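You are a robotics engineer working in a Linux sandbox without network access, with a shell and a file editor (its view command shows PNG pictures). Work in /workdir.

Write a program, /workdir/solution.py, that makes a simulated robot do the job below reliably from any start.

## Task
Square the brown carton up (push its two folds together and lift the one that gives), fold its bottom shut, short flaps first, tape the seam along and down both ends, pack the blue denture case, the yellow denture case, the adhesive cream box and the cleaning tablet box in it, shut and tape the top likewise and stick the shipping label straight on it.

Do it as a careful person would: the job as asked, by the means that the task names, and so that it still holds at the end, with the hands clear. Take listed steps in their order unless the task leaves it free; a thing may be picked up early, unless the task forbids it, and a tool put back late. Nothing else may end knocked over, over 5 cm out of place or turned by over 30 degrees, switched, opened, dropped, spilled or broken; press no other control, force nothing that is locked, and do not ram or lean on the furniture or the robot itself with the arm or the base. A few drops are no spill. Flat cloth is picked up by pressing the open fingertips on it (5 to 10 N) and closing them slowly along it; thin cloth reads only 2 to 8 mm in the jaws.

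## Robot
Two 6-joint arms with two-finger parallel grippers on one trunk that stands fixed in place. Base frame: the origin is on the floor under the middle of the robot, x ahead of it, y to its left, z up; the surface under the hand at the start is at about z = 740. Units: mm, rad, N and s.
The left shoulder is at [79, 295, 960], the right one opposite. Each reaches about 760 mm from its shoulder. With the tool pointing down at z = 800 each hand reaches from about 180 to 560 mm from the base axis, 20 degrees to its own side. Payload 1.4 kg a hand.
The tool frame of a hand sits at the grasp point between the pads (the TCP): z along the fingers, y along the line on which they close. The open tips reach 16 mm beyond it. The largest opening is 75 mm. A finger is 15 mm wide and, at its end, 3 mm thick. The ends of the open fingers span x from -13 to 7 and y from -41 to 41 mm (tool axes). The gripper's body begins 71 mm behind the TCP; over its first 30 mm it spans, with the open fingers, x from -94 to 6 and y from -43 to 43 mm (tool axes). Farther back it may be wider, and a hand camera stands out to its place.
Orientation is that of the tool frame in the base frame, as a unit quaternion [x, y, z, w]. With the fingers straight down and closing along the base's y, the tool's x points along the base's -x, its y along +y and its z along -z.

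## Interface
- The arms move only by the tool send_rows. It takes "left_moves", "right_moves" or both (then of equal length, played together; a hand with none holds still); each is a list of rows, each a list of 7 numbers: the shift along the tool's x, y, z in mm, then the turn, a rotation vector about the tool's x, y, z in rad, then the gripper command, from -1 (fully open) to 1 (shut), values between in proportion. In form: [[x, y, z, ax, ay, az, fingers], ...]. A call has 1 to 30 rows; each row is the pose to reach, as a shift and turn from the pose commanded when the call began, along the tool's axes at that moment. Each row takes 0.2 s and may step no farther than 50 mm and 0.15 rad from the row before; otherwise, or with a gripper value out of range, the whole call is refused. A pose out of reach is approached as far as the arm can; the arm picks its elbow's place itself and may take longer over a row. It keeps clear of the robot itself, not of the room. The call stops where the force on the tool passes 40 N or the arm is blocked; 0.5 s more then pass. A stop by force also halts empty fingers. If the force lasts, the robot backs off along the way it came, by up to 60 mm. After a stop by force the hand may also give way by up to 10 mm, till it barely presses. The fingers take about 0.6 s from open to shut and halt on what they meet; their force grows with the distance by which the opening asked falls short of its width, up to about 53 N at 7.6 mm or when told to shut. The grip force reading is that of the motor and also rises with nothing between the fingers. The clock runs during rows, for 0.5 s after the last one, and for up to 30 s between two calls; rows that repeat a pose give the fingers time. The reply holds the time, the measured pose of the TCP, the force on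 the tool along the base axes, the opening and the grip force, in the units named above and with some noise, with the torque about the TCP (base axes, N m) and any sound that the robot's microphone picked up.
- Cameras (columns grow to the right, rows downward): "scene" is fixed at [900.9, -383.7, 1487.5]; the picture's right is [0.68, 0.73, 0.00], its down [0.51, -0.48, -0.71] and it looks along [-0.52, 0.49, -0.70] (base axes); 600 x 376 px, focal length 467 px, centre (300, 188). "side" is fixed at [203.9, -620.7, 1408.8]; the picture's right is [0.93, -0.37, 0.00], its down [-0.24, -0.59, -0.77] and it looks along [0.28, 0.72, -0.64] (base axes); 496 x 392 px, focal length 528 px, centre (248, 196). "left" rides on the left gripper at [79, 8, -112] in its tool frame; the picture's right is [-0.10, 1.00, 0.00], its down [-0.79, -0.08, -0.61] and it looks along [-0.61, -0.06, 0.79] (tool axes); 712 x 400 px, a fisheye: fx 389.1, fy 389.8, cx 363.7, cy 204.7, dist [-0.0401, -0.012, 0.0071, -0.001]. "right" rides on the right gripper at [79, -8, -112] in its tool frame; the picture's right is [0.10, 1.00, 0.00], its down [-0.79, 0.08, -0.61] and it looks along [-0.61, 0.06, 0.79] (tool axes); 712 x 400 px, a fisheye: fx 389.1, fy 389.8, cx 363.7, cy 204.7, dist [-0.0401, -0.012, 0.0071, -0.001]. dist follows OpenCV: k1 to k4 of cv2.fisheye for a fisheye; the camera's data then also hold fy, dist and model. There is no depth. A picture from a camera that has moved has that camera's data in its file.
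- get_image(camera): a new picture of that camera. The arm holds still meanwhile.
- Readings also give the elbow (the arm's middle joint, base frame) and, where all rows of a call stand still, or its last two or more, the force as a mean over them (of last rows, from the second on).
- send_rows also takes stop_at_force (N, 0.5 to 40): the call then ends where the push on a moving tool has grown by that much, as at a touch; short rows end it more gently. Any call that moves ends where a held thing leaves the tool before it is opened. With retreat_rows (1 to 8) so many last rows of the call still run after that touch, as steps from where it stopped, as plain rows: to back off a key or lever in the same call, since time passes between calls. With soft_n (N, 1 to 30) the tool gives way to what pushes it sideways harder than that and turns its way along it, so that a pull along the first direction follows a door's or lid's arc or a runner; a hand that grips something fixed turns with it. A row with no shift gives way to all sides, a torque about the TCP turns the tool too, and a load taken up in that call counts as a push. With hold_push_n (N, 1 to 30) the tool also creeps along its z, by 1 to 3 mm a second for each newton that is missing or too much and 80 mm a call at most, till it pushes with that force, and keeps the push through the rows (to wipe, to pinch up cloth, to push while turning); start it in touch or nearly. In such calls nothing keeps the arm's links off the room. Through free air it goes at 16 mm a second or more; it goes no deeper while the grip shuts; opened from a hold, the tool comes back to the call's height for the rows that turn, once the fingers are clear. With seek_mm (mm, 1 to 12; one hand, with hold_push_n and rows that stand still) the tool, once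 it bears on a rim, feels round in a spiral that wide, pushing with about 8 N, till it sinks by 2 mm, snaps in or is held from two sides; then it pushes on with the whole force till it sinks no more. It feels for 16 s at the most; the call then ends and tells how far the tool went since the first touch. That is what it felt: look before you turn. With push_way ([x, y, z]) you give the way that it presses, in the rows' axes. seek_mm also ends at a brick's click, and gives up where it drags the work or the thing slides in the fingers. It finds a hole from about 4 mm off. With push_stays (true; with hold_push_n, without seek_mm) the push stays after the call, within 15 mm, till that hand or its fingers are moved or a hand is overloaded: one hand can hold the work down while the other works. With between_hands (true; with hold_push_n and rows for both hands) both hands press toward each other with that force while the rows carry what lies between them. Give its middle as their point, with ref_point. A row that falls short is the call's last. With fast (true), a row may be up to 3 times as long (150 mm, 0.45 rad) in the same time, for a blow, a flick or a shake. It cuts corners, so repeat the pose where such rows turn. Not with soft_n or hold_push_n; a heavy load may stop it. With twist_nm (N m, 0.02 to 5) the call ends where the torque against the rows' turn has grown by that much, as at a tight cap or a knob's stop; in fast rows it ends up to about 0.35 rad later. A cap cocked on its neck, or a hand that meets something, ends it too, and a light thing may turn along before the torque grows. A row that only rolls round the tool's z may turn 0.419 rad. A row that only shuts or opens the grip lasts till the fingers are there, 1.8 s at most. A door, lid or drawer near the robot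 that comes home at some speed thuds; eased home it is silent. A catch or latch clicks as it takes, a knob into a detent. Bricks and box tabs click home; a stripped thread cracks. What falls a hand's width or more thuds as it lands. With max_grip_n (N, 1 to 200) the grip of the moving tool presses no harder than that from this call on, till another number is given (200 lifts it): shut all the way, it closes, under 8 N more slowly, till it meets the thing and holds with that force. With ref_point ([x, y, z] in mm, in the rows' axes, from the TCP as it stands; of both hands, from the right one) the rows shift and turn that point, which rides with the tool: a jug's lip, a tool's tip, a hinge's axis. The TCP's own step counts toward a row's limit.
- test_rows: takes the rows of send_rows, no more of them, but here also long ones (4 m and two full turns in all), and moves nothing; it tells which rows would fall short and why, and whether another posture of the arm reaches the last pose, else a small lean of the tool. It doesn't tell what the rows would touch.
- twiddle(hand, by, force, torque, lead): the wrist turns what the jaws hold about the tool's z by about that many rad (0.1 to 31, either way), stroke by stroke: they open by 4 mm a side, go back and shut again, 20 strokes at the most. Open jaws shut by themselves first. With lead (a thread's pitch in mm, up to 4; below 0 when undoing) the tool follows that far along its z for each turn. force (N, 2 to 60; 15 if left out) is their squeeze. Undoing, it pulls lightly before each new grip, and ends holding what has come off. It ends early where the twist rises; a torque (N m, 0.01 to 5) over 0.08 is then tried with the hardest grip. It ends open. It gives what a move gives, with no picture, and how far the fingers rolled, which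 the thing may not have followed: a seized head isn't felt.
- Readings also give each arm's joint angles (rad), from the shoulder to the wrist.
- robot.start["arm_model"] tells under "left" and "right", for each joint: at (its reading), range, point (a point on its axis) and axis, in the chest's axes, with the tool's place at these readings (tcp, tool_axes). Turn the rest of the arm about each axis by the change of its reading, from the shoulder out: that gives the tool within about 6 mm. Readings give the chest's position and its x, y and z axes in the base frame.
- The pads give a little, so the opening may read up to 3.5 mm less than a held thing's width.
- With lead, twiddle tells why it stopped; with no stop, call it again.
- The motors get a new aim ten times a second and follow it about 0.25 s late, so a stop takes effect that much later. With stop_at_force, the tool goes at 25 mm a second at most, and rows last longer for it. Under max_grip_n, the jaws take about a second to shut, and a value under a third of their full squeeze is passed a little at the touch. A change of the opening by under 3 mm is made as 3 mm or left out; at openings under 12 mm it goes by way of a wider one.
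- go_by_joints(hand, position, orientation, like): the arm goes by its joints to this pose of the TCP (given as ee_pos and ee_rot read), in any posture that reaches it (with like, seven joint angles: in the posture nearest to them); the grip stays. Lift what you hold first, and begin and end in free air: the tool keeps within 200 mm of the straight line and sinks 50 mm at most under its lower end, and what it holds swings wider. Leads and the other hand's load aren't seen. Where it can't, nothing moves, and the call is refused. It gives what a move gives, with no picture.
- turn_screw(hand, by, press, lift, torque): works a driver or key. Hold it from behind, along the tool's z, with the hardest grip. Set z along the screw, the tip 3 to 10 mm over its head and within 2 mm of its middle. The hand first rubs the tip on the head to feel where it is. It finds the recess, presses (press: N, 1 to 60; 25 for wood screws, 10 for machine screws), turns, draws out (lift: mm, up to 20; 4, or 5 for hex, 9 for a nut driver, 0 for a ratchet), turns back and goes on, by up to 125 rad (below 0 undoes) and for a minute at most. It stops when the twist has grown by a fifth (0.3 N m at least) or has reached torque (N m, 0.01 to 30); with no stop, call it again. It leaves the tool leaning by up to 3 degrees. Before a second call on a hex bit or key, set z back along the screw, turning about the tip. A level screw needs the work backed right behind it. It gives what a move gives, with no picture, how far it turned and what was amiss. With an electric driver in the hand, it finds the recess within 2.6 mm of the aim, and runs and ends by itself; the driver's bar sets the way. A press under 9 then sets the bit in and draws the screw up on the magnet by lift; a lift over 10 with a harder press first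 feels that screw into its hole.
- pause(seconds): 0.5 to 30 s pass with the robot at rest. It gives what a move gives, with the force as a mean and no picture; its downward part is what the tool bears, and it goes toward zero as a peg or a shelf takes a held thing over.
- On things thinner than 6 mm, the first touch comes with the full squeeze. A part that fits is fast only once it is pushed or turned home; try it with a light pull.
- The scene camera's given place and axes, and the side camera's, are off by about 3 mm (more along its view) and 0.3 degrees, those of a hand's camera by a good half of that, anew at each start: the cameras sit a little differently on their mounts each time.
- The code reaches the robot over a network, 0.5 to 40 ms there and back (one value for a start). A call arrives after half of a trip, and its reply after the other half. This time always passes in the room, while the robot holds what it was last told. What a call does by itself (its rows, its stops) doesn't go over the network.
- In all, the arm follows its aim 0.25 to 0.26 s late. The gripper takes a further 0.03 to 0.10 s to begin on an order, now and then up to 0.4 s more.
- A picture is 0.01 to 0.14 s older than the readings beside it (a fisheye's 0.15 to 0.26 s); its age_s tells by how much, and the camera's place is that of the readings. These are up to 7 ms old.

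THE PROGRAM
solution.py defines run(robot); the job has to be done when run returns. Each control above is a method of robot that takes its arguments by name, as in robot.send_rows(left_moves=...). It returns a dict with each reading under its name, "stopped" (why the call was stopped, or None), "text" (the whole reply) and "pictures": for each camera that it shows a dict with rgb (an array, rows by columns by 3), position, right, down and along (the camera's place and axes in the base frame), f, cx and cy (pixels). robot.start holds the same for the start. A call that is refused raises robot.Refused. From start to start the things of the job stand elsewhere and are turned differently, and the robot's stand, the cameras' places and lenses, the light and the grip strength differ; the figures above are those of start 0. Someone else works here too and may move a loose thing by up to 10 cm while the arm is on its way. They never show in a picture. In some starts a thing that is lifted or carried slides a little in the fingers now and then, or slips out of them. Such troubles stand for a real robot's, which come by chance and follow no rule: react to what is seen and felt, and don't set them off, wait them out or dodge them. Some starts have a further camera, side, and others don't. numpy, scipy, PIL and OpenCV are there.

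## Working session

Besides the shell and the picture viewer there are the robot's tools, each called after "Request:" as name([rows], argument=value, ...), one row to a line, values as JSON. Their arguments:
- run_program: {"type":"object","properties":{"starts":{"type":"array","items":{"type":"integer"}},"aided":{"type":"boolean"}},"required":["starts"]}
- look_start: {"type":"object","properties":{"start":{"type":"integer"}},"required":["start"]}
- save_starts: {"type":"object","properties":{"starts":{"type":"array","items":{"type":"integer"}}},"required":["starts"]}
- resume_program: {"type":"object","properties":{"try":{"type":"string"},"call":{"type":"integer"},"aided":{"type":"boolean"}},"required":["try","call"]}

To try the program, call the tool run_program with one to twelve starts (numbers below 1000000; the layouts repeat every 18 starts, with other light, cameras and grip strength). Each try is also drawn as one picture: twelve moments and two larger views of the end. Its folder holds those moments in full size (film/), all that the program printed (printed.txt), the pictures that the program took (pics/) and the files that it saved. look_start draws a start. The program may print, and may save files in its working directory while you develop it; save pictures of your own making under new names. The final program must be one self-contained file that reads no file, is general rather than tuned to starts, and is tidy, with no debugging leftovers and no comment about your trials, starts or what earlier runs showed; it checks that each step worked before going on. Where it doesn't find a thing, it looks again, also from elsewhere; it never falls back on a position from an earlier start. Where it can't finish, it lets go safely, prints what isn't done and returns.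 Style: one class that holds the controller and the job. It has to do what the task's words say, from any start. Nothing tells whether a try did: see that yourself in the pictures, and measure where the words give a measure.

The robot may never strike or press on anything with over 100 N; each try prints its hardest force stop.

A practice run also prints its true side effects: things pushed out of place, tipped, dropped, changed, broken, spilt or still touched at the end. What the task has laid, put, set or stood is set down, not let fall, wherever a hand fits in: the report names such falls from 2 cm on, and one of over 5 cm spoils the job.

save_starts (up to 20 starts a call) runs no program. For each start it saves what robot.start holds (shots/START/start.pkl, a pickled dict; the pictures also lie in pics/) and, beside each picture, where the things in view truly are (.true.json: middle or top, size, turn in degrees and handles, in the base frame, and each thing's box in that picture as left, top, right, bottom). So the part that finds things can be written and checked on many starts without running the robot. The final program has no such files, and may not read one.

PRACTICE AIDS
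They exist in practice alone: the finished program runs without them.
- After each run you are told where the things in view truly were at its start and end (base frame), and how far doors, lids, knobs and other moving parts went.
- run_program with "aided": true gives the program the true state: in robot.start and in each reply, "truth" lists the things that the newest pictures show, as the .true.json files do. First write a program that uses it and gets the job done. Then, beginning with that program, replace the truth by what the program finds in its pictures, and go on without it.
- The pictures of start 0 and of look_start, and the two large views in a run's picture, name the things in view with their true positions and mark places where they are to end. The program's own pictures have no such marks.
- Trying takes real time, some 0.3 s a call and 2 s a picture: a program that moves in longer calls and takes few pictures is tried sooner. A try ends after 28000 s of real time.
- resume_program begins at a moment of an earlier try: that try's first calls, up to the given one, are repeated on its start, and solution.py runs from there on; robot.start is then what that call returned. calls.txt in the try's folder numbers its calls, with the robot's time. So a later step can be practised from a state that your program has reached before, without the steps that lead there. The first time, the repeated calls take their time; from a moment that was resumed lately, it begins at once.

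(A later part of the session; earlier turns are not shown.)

```bash
cd /workdir; cat f/00_head.py f/05_things.py
```

```text
"""Builds a flat carton, packs it, tapes it shut and labels it, with two soft arms.

Lengths are in mm, angles in degrees, forces in N. A pose is a pair of a place and axes, a box is a pose with half sizes.
The geometry takes any leading dimensions, so that whole paths, and many candidates for them, are worked out at once.
"""
import contextlib
import itertools

import cv2
import numpy as np
from scipy import ndimage
from scipy.spatial.transform import Rotation

rad, deg = np.radians, np.degrees
EX, EY, EZ = EYE = np.eye(3)
HANDS = ("left", "right")
SIDE = {"left": 1.0, "right": -1.0}
OTHER = {"left": "right", "right": "left"}
TABLE = 740.0

JOINT_LOW = np.array([-148, -88, 2, -88, 2, -118.0])
JOINT_HIGH = np.array([173, 118, 175, 88, 178, 118.0])
STIFFNESS = rad([80, 80, 80, 10, 10, 10])  # N m for each degree
MOST_TORQUE = np.array([5, 6, 5, 2.5, 2.5, 1.2])

# An arm's error: six joint offsets, its shift, its pitch, the wrist's softness, and its camera's shift and turn.
USUAL_ERROR = np.array([0, 0.6, 0, 1.0, 0, 0, 1, 0, 2, -0.8, 0.9, 0, 0, 0, 0, 0, 0])
ERROR_SPREAD = np.array([0.4, 0.4, 0.4, 2.5, 2, 2.5, 2, 4, 1.5, 0.3, 0.2, 1.7, 1.7, 1.7, 0.17, 0.17, 0.17])

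# Spheres (x, y, z, radius) in the tool's axes; a finger's y counts from its pad.
FINGER = np.array([(-3, 1.5, 14, 2), (5, 1.5, 14, 2), (-10, 3, 4, 3), (4, 3, 4, 3), (-19, 4, -6, 4), (3, 4, -6, 4), (-27, 6, -18, 6),
                   (1, 6, -18, 6), (-35, 8, -30, 8), (-1, 8, -30, 8), (-43, 14, -50, 14), (-7, 14, -50, 14), (-84, 14, -63, 12)])
PALM = np.array([(x, y, -77, 12) for x in (-83, -44, -5) for y in (-32, 0, 32)] + [(-44, 0, z, 31) for z in (-108, -132, -156, -180)]
                + [(x, 0, x / 7 - 134, 9) for x in range(-12, 70, 11)] + [(86, 0, -126, 21)])
TIP_SPHERES = 8
TIP, HEEL = np.array([0, 0, 16.0]), np.array([-5, 0, 16.0])
TRUNK = [(np.array(box[:3]), EYE, np.array(box[3:])) for box in (
    (0, 0, 825, 190, 440, 37), (0, 0, 1200, 40, 40, 400), (60, 300, 940, 52, 52, 85), (60, -300, 940, 52, 52, 85))]


def vec(*parts):
    return np.stack(np.broadcast_arrays(*parts), -1).astype(float)


def size(v):
    return np.linalg.norm(v, axis=-1)


def unit(v):
    return v / size(v)[..., None]


def times(amount, v):
    return np.asarray(amount)[..., None] * v


def sin(angle):
    return np.sin(rad(angle))


def cos(angle):
    return np.cos(rad(angle))


def heading(v):
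    return deg(np.arctan2(v[..., 1], v[..., 0]))


def wrap(angle, period=360):
    return (angle + period / 2) % period - period / 2


def turn(axis, angle):
    skew, angle = np.cross(EYE, np.asarray(axis)[..., None, :]), np.asarray(angle)[..., None, None]
    return EYE + sin(angle) * skew + (1 - cos(angle)) * (skew @ skew)


def spin(v):
    """The turn about v by its length."""
    return turn(v / (size(v)[..., None] + 1e-12), size(v))


def spun(axes):
    return deg(Rotation.from_matrix(axes.reshape(-1, 3, 3)).as_rotvec()).reshape(axes.shape[:-1])


def back(axes):
    return np.swapaxes(axes, -1, -2)


def apply(axes, v):
    return (axes @ np.asarray(v, float)[..., None])[..., 0]


def frame(z, y):
    z, y = np.broadcast_arrays(unit(z), y)
    y = unit(y - times((y * z).sum(-1), z))
    return np.stack([np.cross(y, z), y, z], -1)


def leaning(x, y, roll):
    """The tool pointing down, rolled about the vertical and then leant toward x and y."""
    return spin(vec(y, np.negative(x), 0)) @ turn(EZ, roll) @ frame(-EZ, EY)


def within(outer, inner):
    """A pose or box given in the axes of another pose."""
    return (outer[0] + apply(outer[1], inner[0]), outer[1] @ inner[1], *inner[2:])


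def inverse(pose):
    return -apply(back(pose[1]), pose[0]), back(pose[1])


def shifted(pose, by):
    return (pose[0] + by, *pose[1:])


def grown(box, by):
    return box[0], box[1], box[2] + by


def withdrawn(pose, by):
    """The tool drawn back along its fingers."""
    return pose[0] - times(by, pose[1][..., 2]), pose[1]


def tool_at(point, axes, spot=TIP):
    """The pose at which that spot of the tool lies on the point."""
    return point - apply(axes, spot), axes


def rows(path):
    """The path with as many places as axes, and at least one row."""
    shape = np.broadcast_shapes(path[0].shape[:-1], path[1].shape[:-2], (1,))
    return np.broadcast_to(path[0], shape + (3,)), np.broadcast_to(path[1], shape + (3, 3))


def row(path, index):
    places, axes = rows(path)
    return places[..., index, :], axes[..., index, :, :]


def joined(*paths):
    paths = [rows(path) for path in paths]
    lead = np.broadcast_shapes(*(path[0].shape[:-2] for path in paths))
    return tuple(np.concatenate([np.broadcast_to(path[k], lead + path[k].shape[-2 - k:]) for path in paths], -2 - k) for k in (0, 1))


def least(*values):
    return np.min(np.broadcast_arrays(*values), 0)


def chain(hand, q):
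    """The tool's pose, the axes behind joint 4, and the places of shoulder, elbow, joint 4 and wrist."""
    side = SIDE[hand]
    base = turn(EZ, -side * q[..., 0])
    points = [vec(60, 300 * side, 960) + 20 * base[..., 0]]
    for k, link in enumerate(((0, 0, 264), (-60, 0, 245), (0, 0, 74))):
        axes = base @ turn(EY, q[..., 1:k + 2].sum(-1))
        points.append(points[-1] + apply(axes, link))
    tool = axes @ turn(EX, side * (90 - q[..., 4])) @ turn(EZ, -side * q[..., 5])
    return (points[-1] + apply(tool, (44, 0, 166.3)), tool), axes, points


def solve(hand, pose):
    """The joint angles for a pose, and how much farther the arm could stretch."""
    side, forearm, crook = SIDE[hand], np.hypot(245, 60), deg(np.arctan2(60, 245))
    wrist = pose[0] - apply(pose[1], (44, 0, 166.3)) - vec(60, 300 * side, 960)
    axes = turn(EZ, -heading(wrist)) @ pose[1]
    lean, swing = (heading(axes[..., ::-2, 2]) + 30) % 360 - 30, deg(np.arcsin(np.clip(-axes[..., 1, 2], -1, 1)))
    roll = heading((turn(EX, -swing) @ turn(EY, -lean) @ axes)[..., 0])
    reach = vec(wrist[..., 2] - 74 * cos(lean), size(wrist[..., :2]) - 20 - 74 * sin(lean))
    bend = deg(np.arccos(np.clip((size(reach) ** 2 - 264 ** 2 - forearm ** 2) / (2 * 264 * forearm), -1, 1)))
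    upper = heading(reach) - heading(vec(264 + forearm * cos(bend), forearm * sin(bend)))
    q = vec(-side * heading(wrist), upper, bend + crook, lean - upper - bend - crook, 90 - side * swing, -side * roll)
    return q, 264 + forearm - size(reach)


def jacobian(hand, q, spot):
    """For each joint, how a spot of the tool shifts (m) and turns for each rad."""
    tool, axes, (shoulder, elbow, fourth, wrist) = chain(hand, q)
    side, point = SIDE[hand], tool[0] + apply(tool[1], spot)
    joints = [(-side * EZ, vec(60, 300 * side, 0)), (axes[..., 1], shoulder), (axes[..., 1], elbow), (axes[..., 1], fourth),
              (-side * axes[..., 0], wrist), (-side * tool[1][..., 2], wrist)]
    return np.stack([np.concatenate(np.broadcast_arrays(np.cross(axis, point - at) / 1000, axis), -1) for axis, at in joints], -2)


def burden(q):
    """The torques of the arm's own weight."""
    lean, swing = q[..., 1:4].sum(-1), q[..., 4] - 90
    wrist = sin(lean) * (0.69 + 0.62 * cos(swing))
    elbow = wrist + 4.5 * sin(q[..., 1] + q[..., 2] - 14)
    return vec(0, elbow + 7.2 * sin(q[..., 1]), elbow, wrist, 0.62 * sin(swing) * cos(lean), 0)


def friction(q, torque):
    """The joints' friction while they exert that torque besides bearing the arm."""
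    return (0.38, 0.35, 0.3, 0.06, 0.06, 0.07) + abs(burden(q) - torque) * (0, 0.1, 0.1, 0.04, 0.12, 0)


def sag(q, error):
    """How far the links stand from where the motors read, by their offsets and their weight."""
    torque = burden(q)
    return error[:6] + np.where(np.arange(6) < 3, 0.03 * torque, error[10] * (0.37 * torque + 0.12 * np.tanh(torque / 0.05)))


def mounting(error):
    pivot, axes = vec(60, 0, 960), turn(EY, error[9])
    return pivot + error[6:9] - axes @ pivot, axes


def true_pose(hand, q, error):
    return within(mounting(error), chain(hand, q + sag(q, error))[0])


def arm_error(hand, home, shares=0):
    """The error that is off the usual one by those shares of its spread. Its shift counts at the tool, in the home posture."""
    error = USUAL_ERROR + ERROR_SPREAD * shares
    error[6:9] += error[6:9] + chain(hand, home)[0][0] - true_pose(hand, home, error)[0]
    return error


def motor_angles(hand, pose, error):
    """What the motors read at a true pose, and the margin to the nearest limit."""
    q, spare = solve(hand, within(inverse(mounting(error)), pose))
    q = q - sag(q - error[:6], error)
    return q, np.minimum(np.minimum(q - JOINT_LOW, JOINT_HIGH - q).min(-1), spare / 2)


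def box_gap(spheres, box):
    """For each pose and sphere, its distance from the box."""
    local = np.abs((spheres[0] - np.asarray(box[0])[..., None, :]) @ box[1]) - box[2]
    return size(np.maximum(local, 0)) + np.minimum(local.max(-1), 0) - spheres[1]


def sphere_gap(one, other):
    square = (one[0] ** 2).sum(-1)[..., None] + (other[0] ** 2).sum(-1)[..., None, :] - 2 * one[0] @ back(other[0])
    return (np.sqrt(np.maximum(square, 0)) - one[1][:, None] - other[1]).min((-1, -2))


def all_of(spheres):
    """The spheres of a whole path as one set."""
    return spheres[0].reshape(1, -1, 3), np.resize(spheres[1], spheres[0].size // 3)


def search(score, *bounds, rounds=8, crowd=96, rival=-np.inf):
    """The parameters within the bounds that score highest, and that score; it gives up when far behind a rival score.
    score gets a column of values for each parameter."""
    low, high = np.array(bounds, float).T
    chance = np.random.default_rng(0)
    tried = chance.uniform(low, high, (4 * crowd, len(low)))
    scores = score(*tried.T[..., None])
    for done in range(rounds):
        if scores.max() < rival - 110 / (done + 1):
            break
        top = np.argsort(-scores)[:crowd // 6]
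        tried, scores = tried[top], scores[top]
        parents = tried[chance.integers(len(top), size=crowd) ** 2 // len(top)]
        spread = (0.7 * tried.std(0) + 0.02 * (high - low)) * chance.uniform(0.1, 1, (crowd, 1))
        new = np.clip(parents + spread * chance.normal(size=parents.shape), low, high)
        tried, scores = np.vstack([tried, new]), np.r_[scores, score(*new.T[..., None])]
    return tried[scores.argmax()], scores.max()


FACINGS = (0, 90, 180, 270)


def hinge(facing, angle):
    """The hinge of the upper flap on the wall that faces that way, folded in by the angle: x out of the flap, z to its rim."""
    return within((0, turn(EZ, facing)), (vec(70, 0, 48) if facing % 180 else vec(95, 0, 44.5), turn(EY, np.negative(angle))))


def flap(carton, facing, angle):
    return within(within(carton, hinge(facing, angle)), (vec(0, 0, 35), EYE, vec(1.75, 95 if facing % 180 else 67, 35)))


def on_flap(carton, facing, angle, along, out):
    return within(within(carton, hinge(facing, angle)), (vec(3, along, out), EYE))[0]


def flap_grip(carton, facing, angle, slant, along, out=52, side=-1):
    """The jaws round a flap, the fingers slanting along its hinge. side tells which way round they are."""
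    return within(within(carton, hinge(facing, angle)), (vec(0, along, out), frame(vec(0, sin(slant), -cos(slant)), times(np.sign(side), EX))))


def across_seam(carton, along, out=0, up=0, lean=38):
    """The right hand's fingers lying across the seam, or drawn out from there, to keep the long flaps down."""
    return within(carton, tool_at(vec(along, 16 - out, 46 + up), frame(vec(0, sin(lean), -cos(lean)), EX), HEEL))


def body(carton, above=48):
    """The standing carton's box from the table up to that height over its middle."""
    below = carton[0][..., 2].max() - TABLE
    return within(carton, (vec(0, 0, (above - below) / 2), EYE, vec(97, 72, (above + below) / 2)))


# The tape gun's axes: x toward its roller, y toward its roll, z up as it lies.
ROLLER = vec(142, -47, 0)
GUN_WEIGHT = 4.7
GUN_SPHERES = np.array([(x, -15, 0, 18) for x in (-140, -112, -84, -56)] + [(35, 12, 0, 56), (-20, -15, -10, 22), (95, -30, -22, 12), (125, -25, 0, 14)]
                       + [(142, -47, z, 13) for z in (-17, 0, 17)])


# The roller's way over the carton: along, up, the gun's slope, and its push along and up.
SEAM = {"near end": [(-135, 70, 82, 0, 0), (-122, 12, 82, 0, 0), (-111, 12, 82, 0, 0), (-110, 12, 82, 4.5, 0), (-110, 42, 88, 4.5, 0)],
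        "near top": [(-111, 42, 88, 0, 0), (-118, 48, 88, 0, 0), (-112, 73, 88, 0, 0), (-86, 73, 88, 0, 0), (-84, 64, 88, 0, 0), (-84, 63, 88, 0, -5), (-40, 63, 85, 0, -5)],
        "top": [(86, 63, 42, 0, -6), (86, 64, 42, 0, 0)],
        "far end": [(97, 71, 40, 0, 0), (121, 64, 36, 0, 0), (121, 40, 36, 0, 0), (111, 38, 36, 0, 0), (110, 38, 36, -4.5, 0), (110, 12, 36, -4.5, 0)],
        "cut": [(112, 12, 62, -4, 0)]}


def gun_grip(facing):
    """The jaws round the gun's handle, with the hand's camera toward the roller (1) or away from it (-1)."""
    return vec(-52 + 8 * facing, -16.5, -7), frame(-EZ, -facing * EY)


def gun_on(carton, along, up, slope, across=0, yaw=0, tilt=0):
    """The gun with its roller at that place in the plane of the seam."""
    return within(carton, tool_at(vec(along, across, up), spin(vec(tilt, 0, yaw)) @ frame(EY, vec(-sin(slope), 0, cos(slope))), ROLLER))


GOODS = {"blue denture case": vec(78, 58, 36), "yellow denture case": vec(78, 58, 36), "cleaning tablet box": vec(70, 45, 34),
         "adhesive cream box": vec(105, 30, 24)}
# Where each lies in the carton: along, across, the height under it, its turn, and its play lengthwise.
SLOTS = dict(zip(GOODS, ((53, 0, -42, 90, 20), (-28, -29, -42, 0, 5), (-28, 34, -42, 0, 5), (-17, 0, -6, 90, 5))))
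LOOSE_GRIP = (26, 62, 22, 26)
SPREAD = -15
CORNERS = vec(*np.meshgrid((-1, 1), (-1, 1), (-1, 1), indexing="ij")).reshape(8, 3)
BULKS = {None: np.zeros((0, 4)), "gun": GUN_SPHERES, **{name: np.c_[CORNERS * (whole / 2 - 8), np.full(8, 12)] for name, whole in GOODS.items()}}


def spheres_at(path, spheres):
    return path[0][..., None, :] + spheres[:, :3] @ back(path[1]), spheres[:, 3]


def walls(carton):
    """The open carton's sides and flaps."""
    return [box for facing in FACINGS for box in (
        within(within(carton, hinge(facing, 0)), (vec(1, 0, -48), EYE, vec(2, 97 if facing % 180 else 72, 48))), flap(carton, facing, SPREAD * (facing % 180 > 0)))]


def resting(place, axes, half):
    """A tilted box with its lowest corner at the place's height."""
    return place + times(apply(np.abs(axes), half)[..., 2], EZ), axes


def label_grip(label, pitch, yaw, side, back=0):
    """The jaws above and below the label's near end. The label's x points to its far end."""
    return within(label, tool_at(vec(-41 - back, 0, 0), turn(EY, pitch) @ turn(EZ, yaw) @ frame(EX, times(np.sign(side), EZ))))


# What stands round the work, in the axes of the bench: the room's wall, its door's lever and the leaflet on its easel.
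FURNITURE = {"wall": (vec(0, 898, 400), EYE, vec(2000, 500, 1000)), "lever": (vec(-355, 385, 281), EYE, vec(80, 28, 18)),
             "leaflet": within((vec(329, 75, 133), turn(EY, 35)), (vec(100, 0, 0), EYE, vec(108, 216, 168)))}
BENCH_EDGE = -165
# The edges of the bench and of the mat on it: their ends, and the direction across them.
BENCH_RIMS = [(np.linspace(*ends, 30), across) for *ends, across in (
    ((-165, -410, 0), (-165, -10, 0), EX), ((-165, 0, 0), (-165, 400, 0), EX), ((-160, -420, 0), (440, -420, 0), EY),
    ((-160, 405, 0), (340, 405, 0), EY), ((447, -410, 0), (447, -140, 0), EX))]


def level(x, y, yaw, z=TABLE):
    return vec(x, y, z), turn(EZ, yaw)


def placing(pose):
    return vec(*pose[0][:2], heading(pose[1][:, 0]))


def apart(one, other):
    """How far two poses differ, in mm and degrees together."""
    return np.hypot(size(one[0] - other[0]), 2 * size(spun(one[1] @ back(other[1]))))


def between(first, last, share):
    return first[0] + times(share, last[0] - first[0]), spin(times(share, spun(last[1] @ back(first[1])))) @ first[1]


def outline(path, half, count=5):
    """Points along the edges of a box that goes along the path."""
    points = np.array([point for point in itertools.product(np.linspace(-1, 1, count), repeat=3) if sorted(np.abs(point))[1] == 1])
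    return spheres_at(rows(path), np.c_[points * half, np.zeros(len(points))])


def clearance(spheres, boxes):
    return least(*(box_gap(spheres, box).min((-1, -2)) for box in boxes))


def panels(carton, shear=0, upper=(0, 0, 0, 0), lower=(0, 0, 0, 0)):
    """The walls and flaps of a carton that is out of square by the shear, with the flaps folded in by those angles."""
    boxes = []
    for facing, *angles in zip(FACINGS, upper, lower):
        long = facing % 180 > 0
        wall = within(carton, (turn(EZ, facing + shear * long)[..., 0] * (70 if long else 95), turn(EZ, facing + shear * (not long))))
        boxes.append(within(wall, (vec(1.75, 0, 0), EYE, vec(1.75, 95 if long else 70, 48))))
        for end, angle in zip((1, -1), angles):
            crease = within(wall, (vec(0, 0, end * (48 if long else 44.5)), turn(EY, -end * np.asarray(angle))))
            boxes.append(within(crease, (vec(1.75, 0, 35 * end), EYE, vec(1.75, 95 if long else 64, 35))))
    return boxes


def lying(flat, angle):
    """The carton on a long wall, with its bottom toward the robot, opened by the angle from where it lay flat."""
    return within(flat, (vec(0, 70 - 70 * cos(angle), 3.5 + 70 * sin(angle)), frame(-EX, EZ)))


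def flat_under(x, y, yaw, angle=2):
    """Where the carton lay flat, from where its middle is."""
    return within(level(x, y, yaw), (vec(0, 70 * cos(angle) - 70, 0), EYE))


def flat_panels(x, y, yaw, angle=2):
    return panels(lying(flat_under(x, y, yaw, angle), angle), angle - 90)


# For squaring: the corner of each hand that lies in its fold, and the jaws' opening.
FOLD_SPOT = {"left": vec(7, -3, 16), "right": vec(7, -13, 16)}
FOLD_JAWS = {"left": 0, "right": 26}


def at_fold(flat, hand, along, lean, angle=2, slide=0, out=0, up=0):
    """The hand at its fold, or that far out of it and over it, when the carton has opened by the angle."""
    if hand == "left":
        point, lean = vec(along, 165 - slide + out + 0 * angle, 3.2 + up), (lean[0], lean[1] - slide / 6)
    else:
        point = vec(along, -25 - 140 * cos(angle) - slide - out, 4.4 + 140 * sin(angle) + up)
    return within(flat, tool_at(point, turn(EX, lean[1]) @ leaning(lean[0], 0, 0), FOLD_SPOT[hand]))


# The boxes that bear each thing's colour, and the height at which it lies.
CASE = [(np.zeros(3), EYE, vec(*half, 18)) for half in ((39, 19), (35.5, 25.5), (29, 29))]
SHAPES = {"gun": ([(vec(x, -16.5, 0), EYE, vec(16.2, 10.3, 15.5)) for x in (-137, -104.5, -72, -39.5)]
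                  + [(vec(35, 9.5, 25), turn(EZ, yaw), vec(34, 14, 1)) for yaw in (0, 45, 90, 135)], 29),
          "label": ([(np.zeros(3), EYE, vec(57, 38, 0.3))], 75), "blue denture case": (CASE, 18), "yellow denture case": (CASE, 18),
          "cleaning tablet box": ([(np.zeros(3), EYE, vec(35, 22.5, 17))], 17), "adhesive cream box": ([(11.5 * EZ, EYE, vec(52.5, 15, 0.5))], 12)}
# The boxes that the arms keep clear of. The label's first is its feeder.
HULLS = {"gun": [(vec(-87, -16, 0), EYE, vec(67, 12, 18)), (vec(35, 10, 0), EYE, vec(53, 53, 29)), (vec(115, -35, 0), EYE, vec(40, 25, 29))],
         "label": [(vec(26, 0, -37), EYE, vec(59, 60, 38)), *SHAPES["label"][0]], **{name: [(np.zeros(3), EYE, whole / 2)] for name, whole in GOODS.items()}}


def shape(name, pose):
    return [within(pose, box) for box in SHAPES[name][0]]
```

```bash
cd /workdir; cat f/10_see.py f/20_arm.py
```

```text
# Colours as ranges: the least and most hue, the least and most saturation, the least brightness, and their worth.
WHITE, STICKER = (-99, 399, -1, 0.16, 2.1, 1), (-99, 399, -1, 0.2, 1.5, 0)
COLOURS = {"carton": [(20, 46, 0.25, 0.5, 0.2, 1), (20, 60, 0.4, 2, 0.2, 0)], "gun": [(-15, 14, 0.42, 2, 0.3, 1)], "label": [WHITE],
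           "blue denture case": [(195, 230, 0.36, 2, 0.3, 1), (198, 228, 0.15, 2, 1.5, 1), STICKER],
           "yellow denture case": [(34, 62, 0.52, 2, 0.5, 1), (30, 62, 0.8, 2, 0.4, 1), (44, 66, 0.22, 2, 2.2, 1), STICKER],
           "cleaning tablet box": [(236, 330, 0.11, 2, 0.2, 1)], "adhesive cream box": [WHITE, (110, 185, 0.12, 2, 1, 1)]}
CARD = vec(2.36, 2, 1.5)
GLIMPSED, SEEN, WELL_SEEN = 0.55, 0.7, 0.85
# A finger's and the palm's corners, as the hand's own camera sees them.
FINGER_RIM = np.array([(x, y, z) for x, z, thick in ((7, 16, 3), (-5, 16, 3), (7, -45, 26), (7, -62, 26), (-55, -42, 26), (-97, -56, 26)) for y in (-1, thick)])
PALM_RIM = np.array([(x, y, z) for x in (-97, 6) for y in range(-45, 46, 10) for z in (-64, -88)])
LENS = vec(79, 0, -112)


def aimed(target, far, axes, off=25):
    """The tool's pose at which its camera has the target that far away, and that far off the fingers' line."""
    return tool_at(target, axes, LENS + times(far, vec(-sin(off), 0, cos(off))))


def camera_pose(picture):
    return vec(*picture["position"]), vec(*(picture[axis] for axis in ("right", "down", "along")))


def sharpened(rgb):
    """The picture with each pixel on the light or the dark side of an edge, not between."""
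    rgb = np.float32(cv2.GaussianBlur(rgb, (0, 0), 0.8))
    light, dark = cv2.dilate(rgb, None), cv2.erode(rgb, None)
    return np.uint8(np.where((2 * rgb - light - dark).sum(-1, keepdims=True) > 0, light, dark))


def view_of(camera, picture):
    rgb = np.asarray(picture["rgb"])
    return dict(camera=camera, rgb=rgb, planes=cv2.split(sharpened(rgb)), clear=np.ones(rgb.shape[:2], np.uint8), pose=camera_pose(picture),
                focal=vec(picture["f"], picture.get("fy", picture["f"])), centre=vec(picture["cx"], picture["cy"]), bend=picture.get("dist"))


def to_pixels(view, points):
    local = (points - view["pose"][0]) @ view["pose"][1]
    off = size(local[..., :2]) + 1e-9
    angle = np.minimum(np.arctan2(off, local[..., 2]), 1.5)
    out = np.tan(angle) if view["bend"] is None else angle * np.polyval([*view["bend"][::-1], 1], angle ** 2)
    return view["centre"] + view["focal"] * times(out / off, local[..., :2])


def to_rays(view, pixels):
    """The pixels' directions in the camera's axes."""
    flat = (pixels - view["centre"]) / view["focal"]
    out = size(flat) + 1e-9
    angle = np.arctan(out)
    for _ in range(0 if view["bend"] is None else 6):
        angle = out / np.polyval([*view["bend"][::-1], 1], angle ** 2)
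    return np.concatenate([times(np.sin(angle) / out, flat), np.cos(angle)[..., None]], -1)


def sample(image, pixels):
    return ndimage.map_coordinates(image, [pixels[..., 1], pixels[..., 0]], np.float32, order=1)


def colour(view, pixels):
    return np.stack([sample(plane, pixels) for plane in view["planes"]], -1)


def cover_hull(view, points):
    hull = cv2.convexHull(to_pixels(view, points).astype(np.int32))
    cv2.polylines(cv2.fillConvexPoly(view["clear"], hull, 0), [hull], True, 0, 9)


def cover_spheres(view, centres, radii):
    radii = view["focal"][0] * 1.1 * np.minimum(radii / size(centres - view["pose"][0]), 1)
    for centre, radius in zip(to_pixels(view, centres).astype(int).tolist(), radii):
        cv2.circle(view["clear"], centre, int(radius), 0, -1)


def likeness(rgb, name):
    """From -1 to 1, how much these colours, in shares of grey, are that thing's."""
    hue, saturation, brightness = np.moveaxis(cv2.cvtColor(np.float32(rgb).reshape(1, -1, 3), cv2.COLOR_RGB2HSV).reshape(rgb.shape), -1, 0)
    hue = (hue + 40) % 360 - 40
    return np.max([least((hue - first) / 4, (last - hue) / 4, (saturation - pale) / 0.04, (deep - saturation) / 0.04, (brightness / dark - 1) / 0.15, worth)
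                   for first, last, pale, deep, dark, worth in COLOURS[name]], 0).clip(-1)


def entry(eye, rays, box):
    """At which share of each ray the box begins."""
    start, half = (np.float32(v)[..., None] for v in (apply(back(box[1]), eye - box[0]), box[2]))
    pace = 1 / (np.float32(back(box[1])) @ np.float32(rays.T) + 1e-9)
    middle, depth = -start * pace, half * abs(pace)
    near, far = np.moveaxis(middle - depth, -2, 0), np.moveaxis(middle + depth, -2, 0)
    first, last = np.maximum(np.maximum(*near[:2]), near[2]), np.minimum(np.minimum(*far[:2]), far[2])
    return np.where((first < last) & (first > 0), first, np.inf)


def meeting(eye, rays, boxes):
    return least(*(entry(eye, rays, box) for box in boxes)) < np.inf


def matches(views):
    """Rows of two views' numbers and a ray of each toward what seems the same spot."""
    sift, seen, found = cv2.SIFT_create(1000, contrastThreshold=0.02), [], []
    for i, view in enumerate(views):
        keys, marks = sift.detectAndCompute(cv2.cvtColor(view["rgb"], cv2.COLOR_RGB2GRAY), cv2.erode(view["clear"], np.ones((7, 7))))
        if len(keys) > 9:
            marks, rays = np.sqrt(marks / marks.sum(1, keepdims=True)), to_rays(view, np.array([key.pt for key in keys]) - 0.25)
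            for j, other_marks, other_rays in seen:
                unlike = 1 - marks @ other_marks.T
                best, two = unlike.argmin(1), np.partition(unlike, 1, 1)[:, :2]
                sure = (unlike.argmin(0)[best] == np.arange(len(marks))) & (two[:, 0] < 0.64 * two[:, 1])
                found.append(np.c_[np.full((len(rays), 2), (i, j)), rays, other_rays[best]][sure][::sure.sum() // 60 + 1])
            seen.append((i, marks, rays))
    return np.vstack(found)


def crossing(eyes, axes, pairs):
    """By how many pixels the paired rays miss each other, and whether they meet at a likely place."""
    i, j = pairs[:, :2].T.astype(int)
    one, other, base = np.einsum("nij,nj->ni", axes[i], pairs[:, 2:5]), np.einsum("nij,nj->ni", axes[j], pairs[:, 5:]), eyes[j] - eyes[i]
    normal = np.cross(one, other)
    square = (normal ** 2).sum(1) + 1e-9
    far = np.array([(np.cross(base, ray) * normal).sum(1) / square for ray in (other, one)])
    return 390 * (normal * base).sum(1) / np.sqrt(square) / (np.hypot(*far) + 1e-9), (far > 80).all(0) & (far < 1200).all(0) & (square > 0.01)


class Packer:
    """The controller of both arms, and the job."""

    def __init__(self, robot):
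        self.robot, self.now = robot, robot.start
        self.home = {hand: self.angles(hand) for hand in HANDS}
        self.error = {hand: arm_error(hand, self.home[hand]) for hand in HANDS}
        self.sent = {hand: self.reading(hand) for hand in HANDS}
        self.goal = {hand: self.pose(hand) for hand in HANDS}
        self.opening = {hand: min(self.now[hand + "_opening"], 75) for hand in HANDS}
        self.bias = {hand: np.zeros(6) for hand in HANDS}
        self.drag = {hand: np.zeros(6) for hand in HANDS}
        self.push = {hand: (np.zeros(3), TIP) for hand in HANDS}
        self.rub = {hand: np.zeros(3) for hand in HANDS}
        self.held, self.seat, self.carried, self.weight = {}, {}, {}, {}
        self.mount = {hand: within(inverse(chain(hand, self.home[hand])[0]), camera_pose(self.now["pictures"][hand])) for hand in HANDS}
        self.offset = {camera: np.zeros(3) for camera in self.now["pictures"] if camera not in HANDS}
        self.grey, self.at, self.things, self.load, self.heard = {}, {}, {}, {}, ""
        self.upper, self.lower, self.shear, self.maybe = np.zeros(4), np.zeros(4), -88, []
        self.bench, self.gun_home = level(420, 110, 0), None
        for hand in HANDS:
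            self.hold(hand, None)

    # The arms

    def call(self, name, **arguments):
        self.now = {**self.now, **getattr(self.robot, name)(**arguments)}
        self.heard += "".join(line for line in self.now["text"].splitlines() if line.startswith("heard"))
        self.noted(name, arguments)  #DEV

    def reading(self, hand):
        return vec(*self.now[hand + "_ee_pos"]), Rotation.from_quat(self.now[hand + "_ee_rot"]).as_matrix()

    def angles(self, hand):
        return deg(np.delete(self.now[hand + "_joint angles"], 2))

    def lag(self, hand):
        return solve(hand, self.sent[hand])[0] - self.angles(hand)

    def link_angles(self, hand):
        """The motors' angles, less what the gears give under the load."""
        lag = self.lag(hand)
        return self.angles(hand) - 0.04 * lag - vec(0.12, 0, 0, 0, 0, 0) * np.tanh(10 * lag)

    def pose(self, hand):
        return true_pose(hand, self.link_angles(hand), self.error[hand])

    def point(self, hand, spot=TIP):
        return within(self.pose(hand), (spot, EYE))[0]

    def behind(self, hand):
        return size(self.pose(hand)[0] - self.goal[hand][0])

    def torque(self, hand, q, load):
        return apply(jacobian(hand, q, load[1])[..., :3], load[0])

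    def resume(self, hand):
        """Makes the pose where the hand stands its command again."""
        place, axes = self.sent[hand] = self.reading(hand)
        try:
            self.call("go_by_joints", hand=hand, position=place.tolist(), orientation=Rotation.from_matrix(axes).as_quat().tolist())
        except self.robot.Refused:
            pass
        self.goal[hand], self.bias[hand] = self.pose(hand), np.zeros(6)

    def send(self, paths, **options):
        """Plays the paths' rows, each led by as much as friction and loads hold the arm back."""
        commands = {}
        for hand, path in paths.items():
            q = motor_angles(hand, joined(self.goal[hand], path), self.error[hand])[0]
            drags = []
            for change in np.diff(q, axis=0):
                self.drag[hand] = np.clip(self.drag[hand] + change / 0.2, -1, 1)
                drags.append(self.drag[hand])
            before = solve(hand, self.sent[hand])[0]
            loads = self.weight[hand], (self.push[hand][0] + self.rub[hand], self.push[hand][1])
            torque = sum(self.torque(hand, q, load) for load in loads)
            lead = self.bias[hand] + (torque + 0.75 * friction(q, torque) * (drags[:1] + drags)) / STIFFNESS
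            lead += times(np.linspace(1, 0, len(q)) ** 2, before - q[0] - lead[0])
            commands[hand], self.goal[hand] = np.clip(q + lead, JOINT_LOW + 0.3, JOINT_HIGH - 0.3), row(path, -1)
        poses = [chain(hand, q)[0] for hand, q in commands.items()]
        strides = np.max([np.maximum(size(np.diff(p, axis=0)) / 45, size(spun(back(R[:-1]) @ R[1:])) / 8) for p, R in poses], 0)
        marks = np.concatenate([k + np.arange(1, n + 1) / n for k, n in enumerate(strides.astype(int) + 1)])
        for part in np.array_split(marks, -(-len(marks) // 30)):
            moves = {}
            for hand, q in commands.items():
                path = chain(hand, vec(*(np.interp(part, np.arange(len(q)), joint) for joint in q.T)))[0]
                place, axes = within(inverse(self.sent[hand]), path)
                moves[hand + "_moves"] = np.c_[place, rad(spun(axes)), np.full(len(part), 1 - self.opening[hand] / 37.5)].tolist()
                self.sent[hand] = row(path, -1)
            self.call("send_rows", **moves, **options)
            if self.now["stopped"] or "out of reach" in self.now["text"]:
                let_go = "left the tool" in self.now["text"]
                for hand in paths:
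                    self.resume(hand)
                reached = sum(size(rows(path)[0] - self.goal[hand][0]) for hand, path in paths.items()).argmin()
                return let_go and self.send({hand: row(path, slice(reached, None)) for hand, path in paths.items()}, **options)
        return True

    def spaced(self, paths, step):
        """The paths from the hands' goals on, with equal numbers of rows at most one step apart."""
        count = max(len(rows(path)[0]) for path in paths.values())
        ways = {hand: joined(self.goal[hand], row(path, np.minimum(np.arange(count), len(rows(path)[0]) - 1))) for hand, path in paths.items()}
        legs = {hand: (np.diff(p, axis=0), spun(R[1:] @ back(R[:-1]))) for hand, (p, R) in ways.items()}
        steps = np.max([np.maximum(size(shift) / step, size(swing) / min(step / 2.5, 7)) for shift, swing in legs.values()], 0).astype(int) + 1
        leg, share = np.repeat(np.arange(count), steps), np.concatenate([np.arange(1, n + 1) / n for n in steps])
        return {hand: (p[leg] + times(share, legs[hand][0][leg]), spin(times(share, legs[hand][1][leg])) @ R[leg]) for hand, (p, R) in ways.items()}

    def move(self, step=15, **paths):
        return self.send(self.spaced(paths, step))

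    def correct(self, hand):
        """Leads the arm on by what it still lacks of its goal; while it pushes, only by a force across the push."""
        q, (force, spot) = self.link_angles(hand), self.push[hand]
        lack = motor_angles(hand, self.goal[hand], self.error[hand])[0] - q
        if force.any():
            motion, plane = jacobian(hand, q, spot)[:, :3], np.linalg.svd(force[None])[2][1:]
            motion = motion @ plane.T
            rub = plane @ self.rub[hand] + 0.7 * np.linalg.solve(motion.T @ (motion / STIFFNESS[:, None]), lack @ motion)
            self.rub[hand] = rub @ plane / max(1, size(rub) / 12)
        else:
            torque = STIFFNESS * (self.bias[hand] + 0.8 * lack)
            self.bias[hand] = torque / max(1, *np.abs(torque / MOST_TORQUE)) / STIFFNESS

    def settle(self, *hands, rounds=2):
        for _ in range(rounds):
            for hand in hands:
                self.correct(hand)
            self.send({hand: self.goal[hand] for hand in hands})

    def follow(self, step=8, **paths):
        """Goes along the paths row by row, and corrects the arms after each. It ends where one is held back."""
        paths = self.spaced(paths, step)
        for k in range(len(next(iter(paths.values()))[0])):
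            if not self.send({hand: row(path, k) for hand, path in paths.items()}) or max(map(self.behind, paths)) > 25:
                say("BLOCKED", self.calls, *map(self.behind, paths))  #DEV
                if getattr(self, "strict", 0) and "truth" in self.now and type(self.robot).__name__ != "Fake": self.show("", "lr"); self.peek(); raise SystemError("blocked")  #DEV
                return False
            for hand in paths:
                self.correct(hand)
        return True

    def press(self, hand, force, spot=TIP):
        self.push[hand], self.rub[hand] = (np.array(force, float), spot), self.rub[hand] * np.any(force)

    def relax(self, *hands):
        for hand in hands:
            self.push[hand], self.rub[hand], self.bias[hand] = (np.zeros(3), TIP), np.zeros(3), np.zeros(6)

    def jaws(self, hand, opening, **options):
        self.opening[hand] = opening
        self.send({hand: row(self.goal[hand], [0] * 5)}, **options)
        return self.now[hand + "_opening"]

    def hold(self, hand, name, seat=(np.zeros(3), EYE)):
        """Notes what the hand carries, and how that sits in it."""
        self.held[hand], self.seat[hand], self.things[name] = name, seat, []
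        self.carried[hand] = np.c_[spheres_at(seat, BULKS[name])]
        self.weight[hand] = GUN_WEIGHT * (name == "gun") * EZ, within(seat, (18 * EX, EYE))[0]

    def grips(self, hand):
        return self.now[hand + "_opening"] > 12

    def holding(self, hand, path):
        """The tool's path that takes what it carries along that path."""
        return within(path, inverse(self.seat[hand]))

    def lay(self, hand, pose):
        """Sets what the hand carries down on the table."""
        name, grip = self.held[hand], self.holding(hand, pose)
        self.travel(hand, shifted(grip, 50 * EZ))
        self.follow(12, **{hand: shifted(grip, times(vec(42, 4), EZ))})
        self.hold(hand, None)
        self.relax(hand)
        self.move(5, **{hand: grip})
        self.jaws(hand, min(self.now[hand + "_opening"] + 34, 75), max_grip_n=200)
        self.move(**{hand: withdrawn(grip, 70)})
        self.put(name, pose)

    # Keeping clear

    def spheres(self, hand, path, opening=0):
        """Spheres that cover the arm along a path, the fingertips first, and its margin to the limits."""
        path = rows(path)
        q, margin = motor_angles(hand, path, self.error[hand])
        finger = FINGER + (0, opening / 2, 0, 0)
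        tool = np.vstack([np.stack([finger, finger * (1, -1, 1, 1)], 1).reshape(-1, 4), PALM, self.carried[hand]])
        _, axes, (shoulder, elbow, fourth, wrist) = chain(hand, q + self.error[hand][:6])
        forearm = -230 * (axes @ turn(EY, -q[..., 3]))[..., 2]
        arm = [(wrist - 62 * axes[..., 0], 42), ((wrist + fourth) / 2 - 45 * axes[..., 0], 30), (elbow, 48), (0.4 * shoulder + 0.6 * elbow, 38)]
        arm += [(fourth + share * forearm, 43) for share in np.linspace(0, 1, 5)]
        links = np.stack([centre for centre, _ in arm], -2) + self.error[hand][6:9]
        centres = np.concatenate([path[0][..., None, :] + tool[:, :3] @ back(path[1]), links], -2)
        return centres, np.r_[tool[:, 3], [radius for _, radius in arm]], margin

    def standing(self, hand):
        return self.spheres(hand, self.goal[hand], self.opening[hand])

    def room(self, *without):
        return TRUNK + [box for name, boxes in self.things.items() if name not in without for box in boxes]

    def put(self, name, pose):
        self.at[name], self.things[name] = pose, [within(pose, box) for box in HULLS[name]]

    def put_carton(self, pose, upper=None):
        """Notes where the carton is, and how the flaps at the end that its z points to stand."""
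        self.upper = self.upper if upper is None else vec(*upper)
        below = 48 + 70 * cos(self.lower.min())
        bulk = vec(0, 0, 24 - below / 2), EYE, vec(97 + 70 * abs(sin(self.shear)), 3 + 70 * cos(self.shear), 24 + below / 2)
        self.at["carton"], self.things["carton"] = pose, [within(pose, bulk), *panels(pose, self.shear, self.upper)[1::3]]

    def gaps(self, spheres, boxes, arms=(), table=TABLE):
        """For each pose, the least distance from the limits, the table, the boxes and other arms."""
        return least(2.5 * spheres[2] - 5, (spheres[0][..., 2] - spheres[1]).min(-1) - table,
                     *(box_gap(spheres, box).min(-1) for box in boxes), *(sphere_gap(spheres, arm) - 6 for arm in arms))

    def slant_gaps(self, spheres, *boxes):
        """The same for boxes that the fingertips touch: near the tips, a small distance counts for more."""
        share = np.clip(size(spheres[0] - spheres[0][..., :4, :].mean(-2, keepdims=True)) / 150, 0.05, 1)
        return least(*((box_gap(spheres, box) / share)[..., TIP_SPHERES:].min(-1) for box in boxes))

    def plan_pair(self, arm, *bounds):
        """For each hand, the parameters at which arm gives it the best score, with its spheres clear of the other's."""
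        ways, others = {}, []
        for hand in HANDS * 2:
            def score(*way):
                spheres, own = arm(hand, *way)
                return own + least(30, *(sphere_gap(spheres, other).min(-1) for other in others)) - 30

            ways[hand], best = search(score, *bounds, crowd=64)
            others = [arm(hand, *ways[hand][:, None, None])[0]]
            say("pair", hand, ways[hand], best)  #DEV
        return ways

    def travel(self, hand, pose, opening=None, tries=2):
        """Goes through free air, along a curve of the joints that keeps clear of everything."""
        opening = self.opening[hand] if opening is None else opening
        boxes, other = self.room(), [self.standing(OTHER[hand])]
        first, last = motor_angles(hand, joined(self.goal[hand], pose), self.error[hand])[0]

        def curve(bulge, count=19):
            t, bulge = np.linspace(0, 1, count)[:, None], vec(*bulge)
            q = first + (last - first) * t + 3 * t * (1 - t) * ((1 - t) * bulge[..., :6] + t * bulge[..., 6:])
            return true_pose(hand, np.clip(q, JOINT_LOW, JOINT_HIGH), self.error[hand])

        def score(*bulge):
            path = curve(bulge)
            gaps = self.gaps(self.spheres(hand, path, max(opening, self.opening[hand])), boxes, other)
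            run = np.cumsum(size(np.diff(path[0], axis=-2, prepend=path[0][..., :1, :])), -1)
            wanted = least(35, gaps[..., :1] + run / 4, gaps[..., -1:] + (run[..., -1:] - run) / 4)
            return ((gaps - wanted) * 50 / (wanted.clip(5) + 15)).min(-1) - np.abs(vec(*bulge)).sum((-1, -2)) / 25 - run[..., -1] / 100

        bulge, best = np.zeros(12), score(*np.zeros((12, 1, 1)))[0]
        for reach in (20, 45, 80):
            if best < -9 - reach / 10:
                bulge, best = max((bulge, best), search(score, *[(-reach, reach)] * 12, crowd=48, rounds=10), key=lambda found: found[1])
        G = self.gaps(self.spheres(hand, curve(bulge, 61), opening), boxes, other); say("travel", hand, round(best), vec(G[0], G.min(), G[-1]).round()) if best < -30 or G[-1] < -3 or G.min() < min(G[0], G[-1], 15) - 3 else 0  #DEV
        if best < -100 or self.gaps(self.spheres(hand, pose, opening), boxes, other) < -25:
            raise RuntimeError(f"the {hand} arm finds no way")
        self.relax(hand)
        self.opening[hand] = opening
        path = curve(bulge, 201)
        pace = (self.gaps(self.spheres(hand, path, opening), boxes, other)[1:] / 35).clip(0.35, 1)
        spent = np.cumsum(np.maximum(size(np.diff(path[0], axis=0)) / 28, size(spun(path[1][1:] @ back(path[1][:-1]))) / 6) / pace + 0.015)
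        marks = np.searchsorted(spent, np.linspace(0, spent[-1], int(spent[-1]) + 1)[1:]) + 1
        if not self.send({hand: row(path, marks)}) and apart(self.goal[hand], pose) > 30:
            if tries == 1:
                raise RuntimeError(f"the {hand} arm is stopped on its way")
            self.travel(hand, pose, tries=tries - 1)

    def travel_both(self, poses, opening):
        first = max(HANDS, key=lambda hand: sphere_gap(self.spheres(hand, poses[hand], opening), self.standing(OTHER[hand])).min())
        self.make_way(first, poses[first])
        for hand in first, OTHER[first]:
            self.travel(hand, poses[hand], opening)

    def make_way(self, hand, path, *avoid):
        """Takes the other hand aside if it is near this one's path, the way there, or those spheres."""
        ends = motor_angles(hand, joined(self.goal[hand], row(path, 0)), self.error[hand])[0]
        avoid = *avoid, self.spheres(hand, joined(true_pose(hand, np.linspace(*ends, 5)[2:4], self.error[hand]), path), 45)
        if min(sphere_gap(all_of(spheres), self.standing(OTHER[hand])).min() for spheres in avoid) < 45:
            self.watch(OTHER[hand], self.at["carton"][0], *avoid, far=450)
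```

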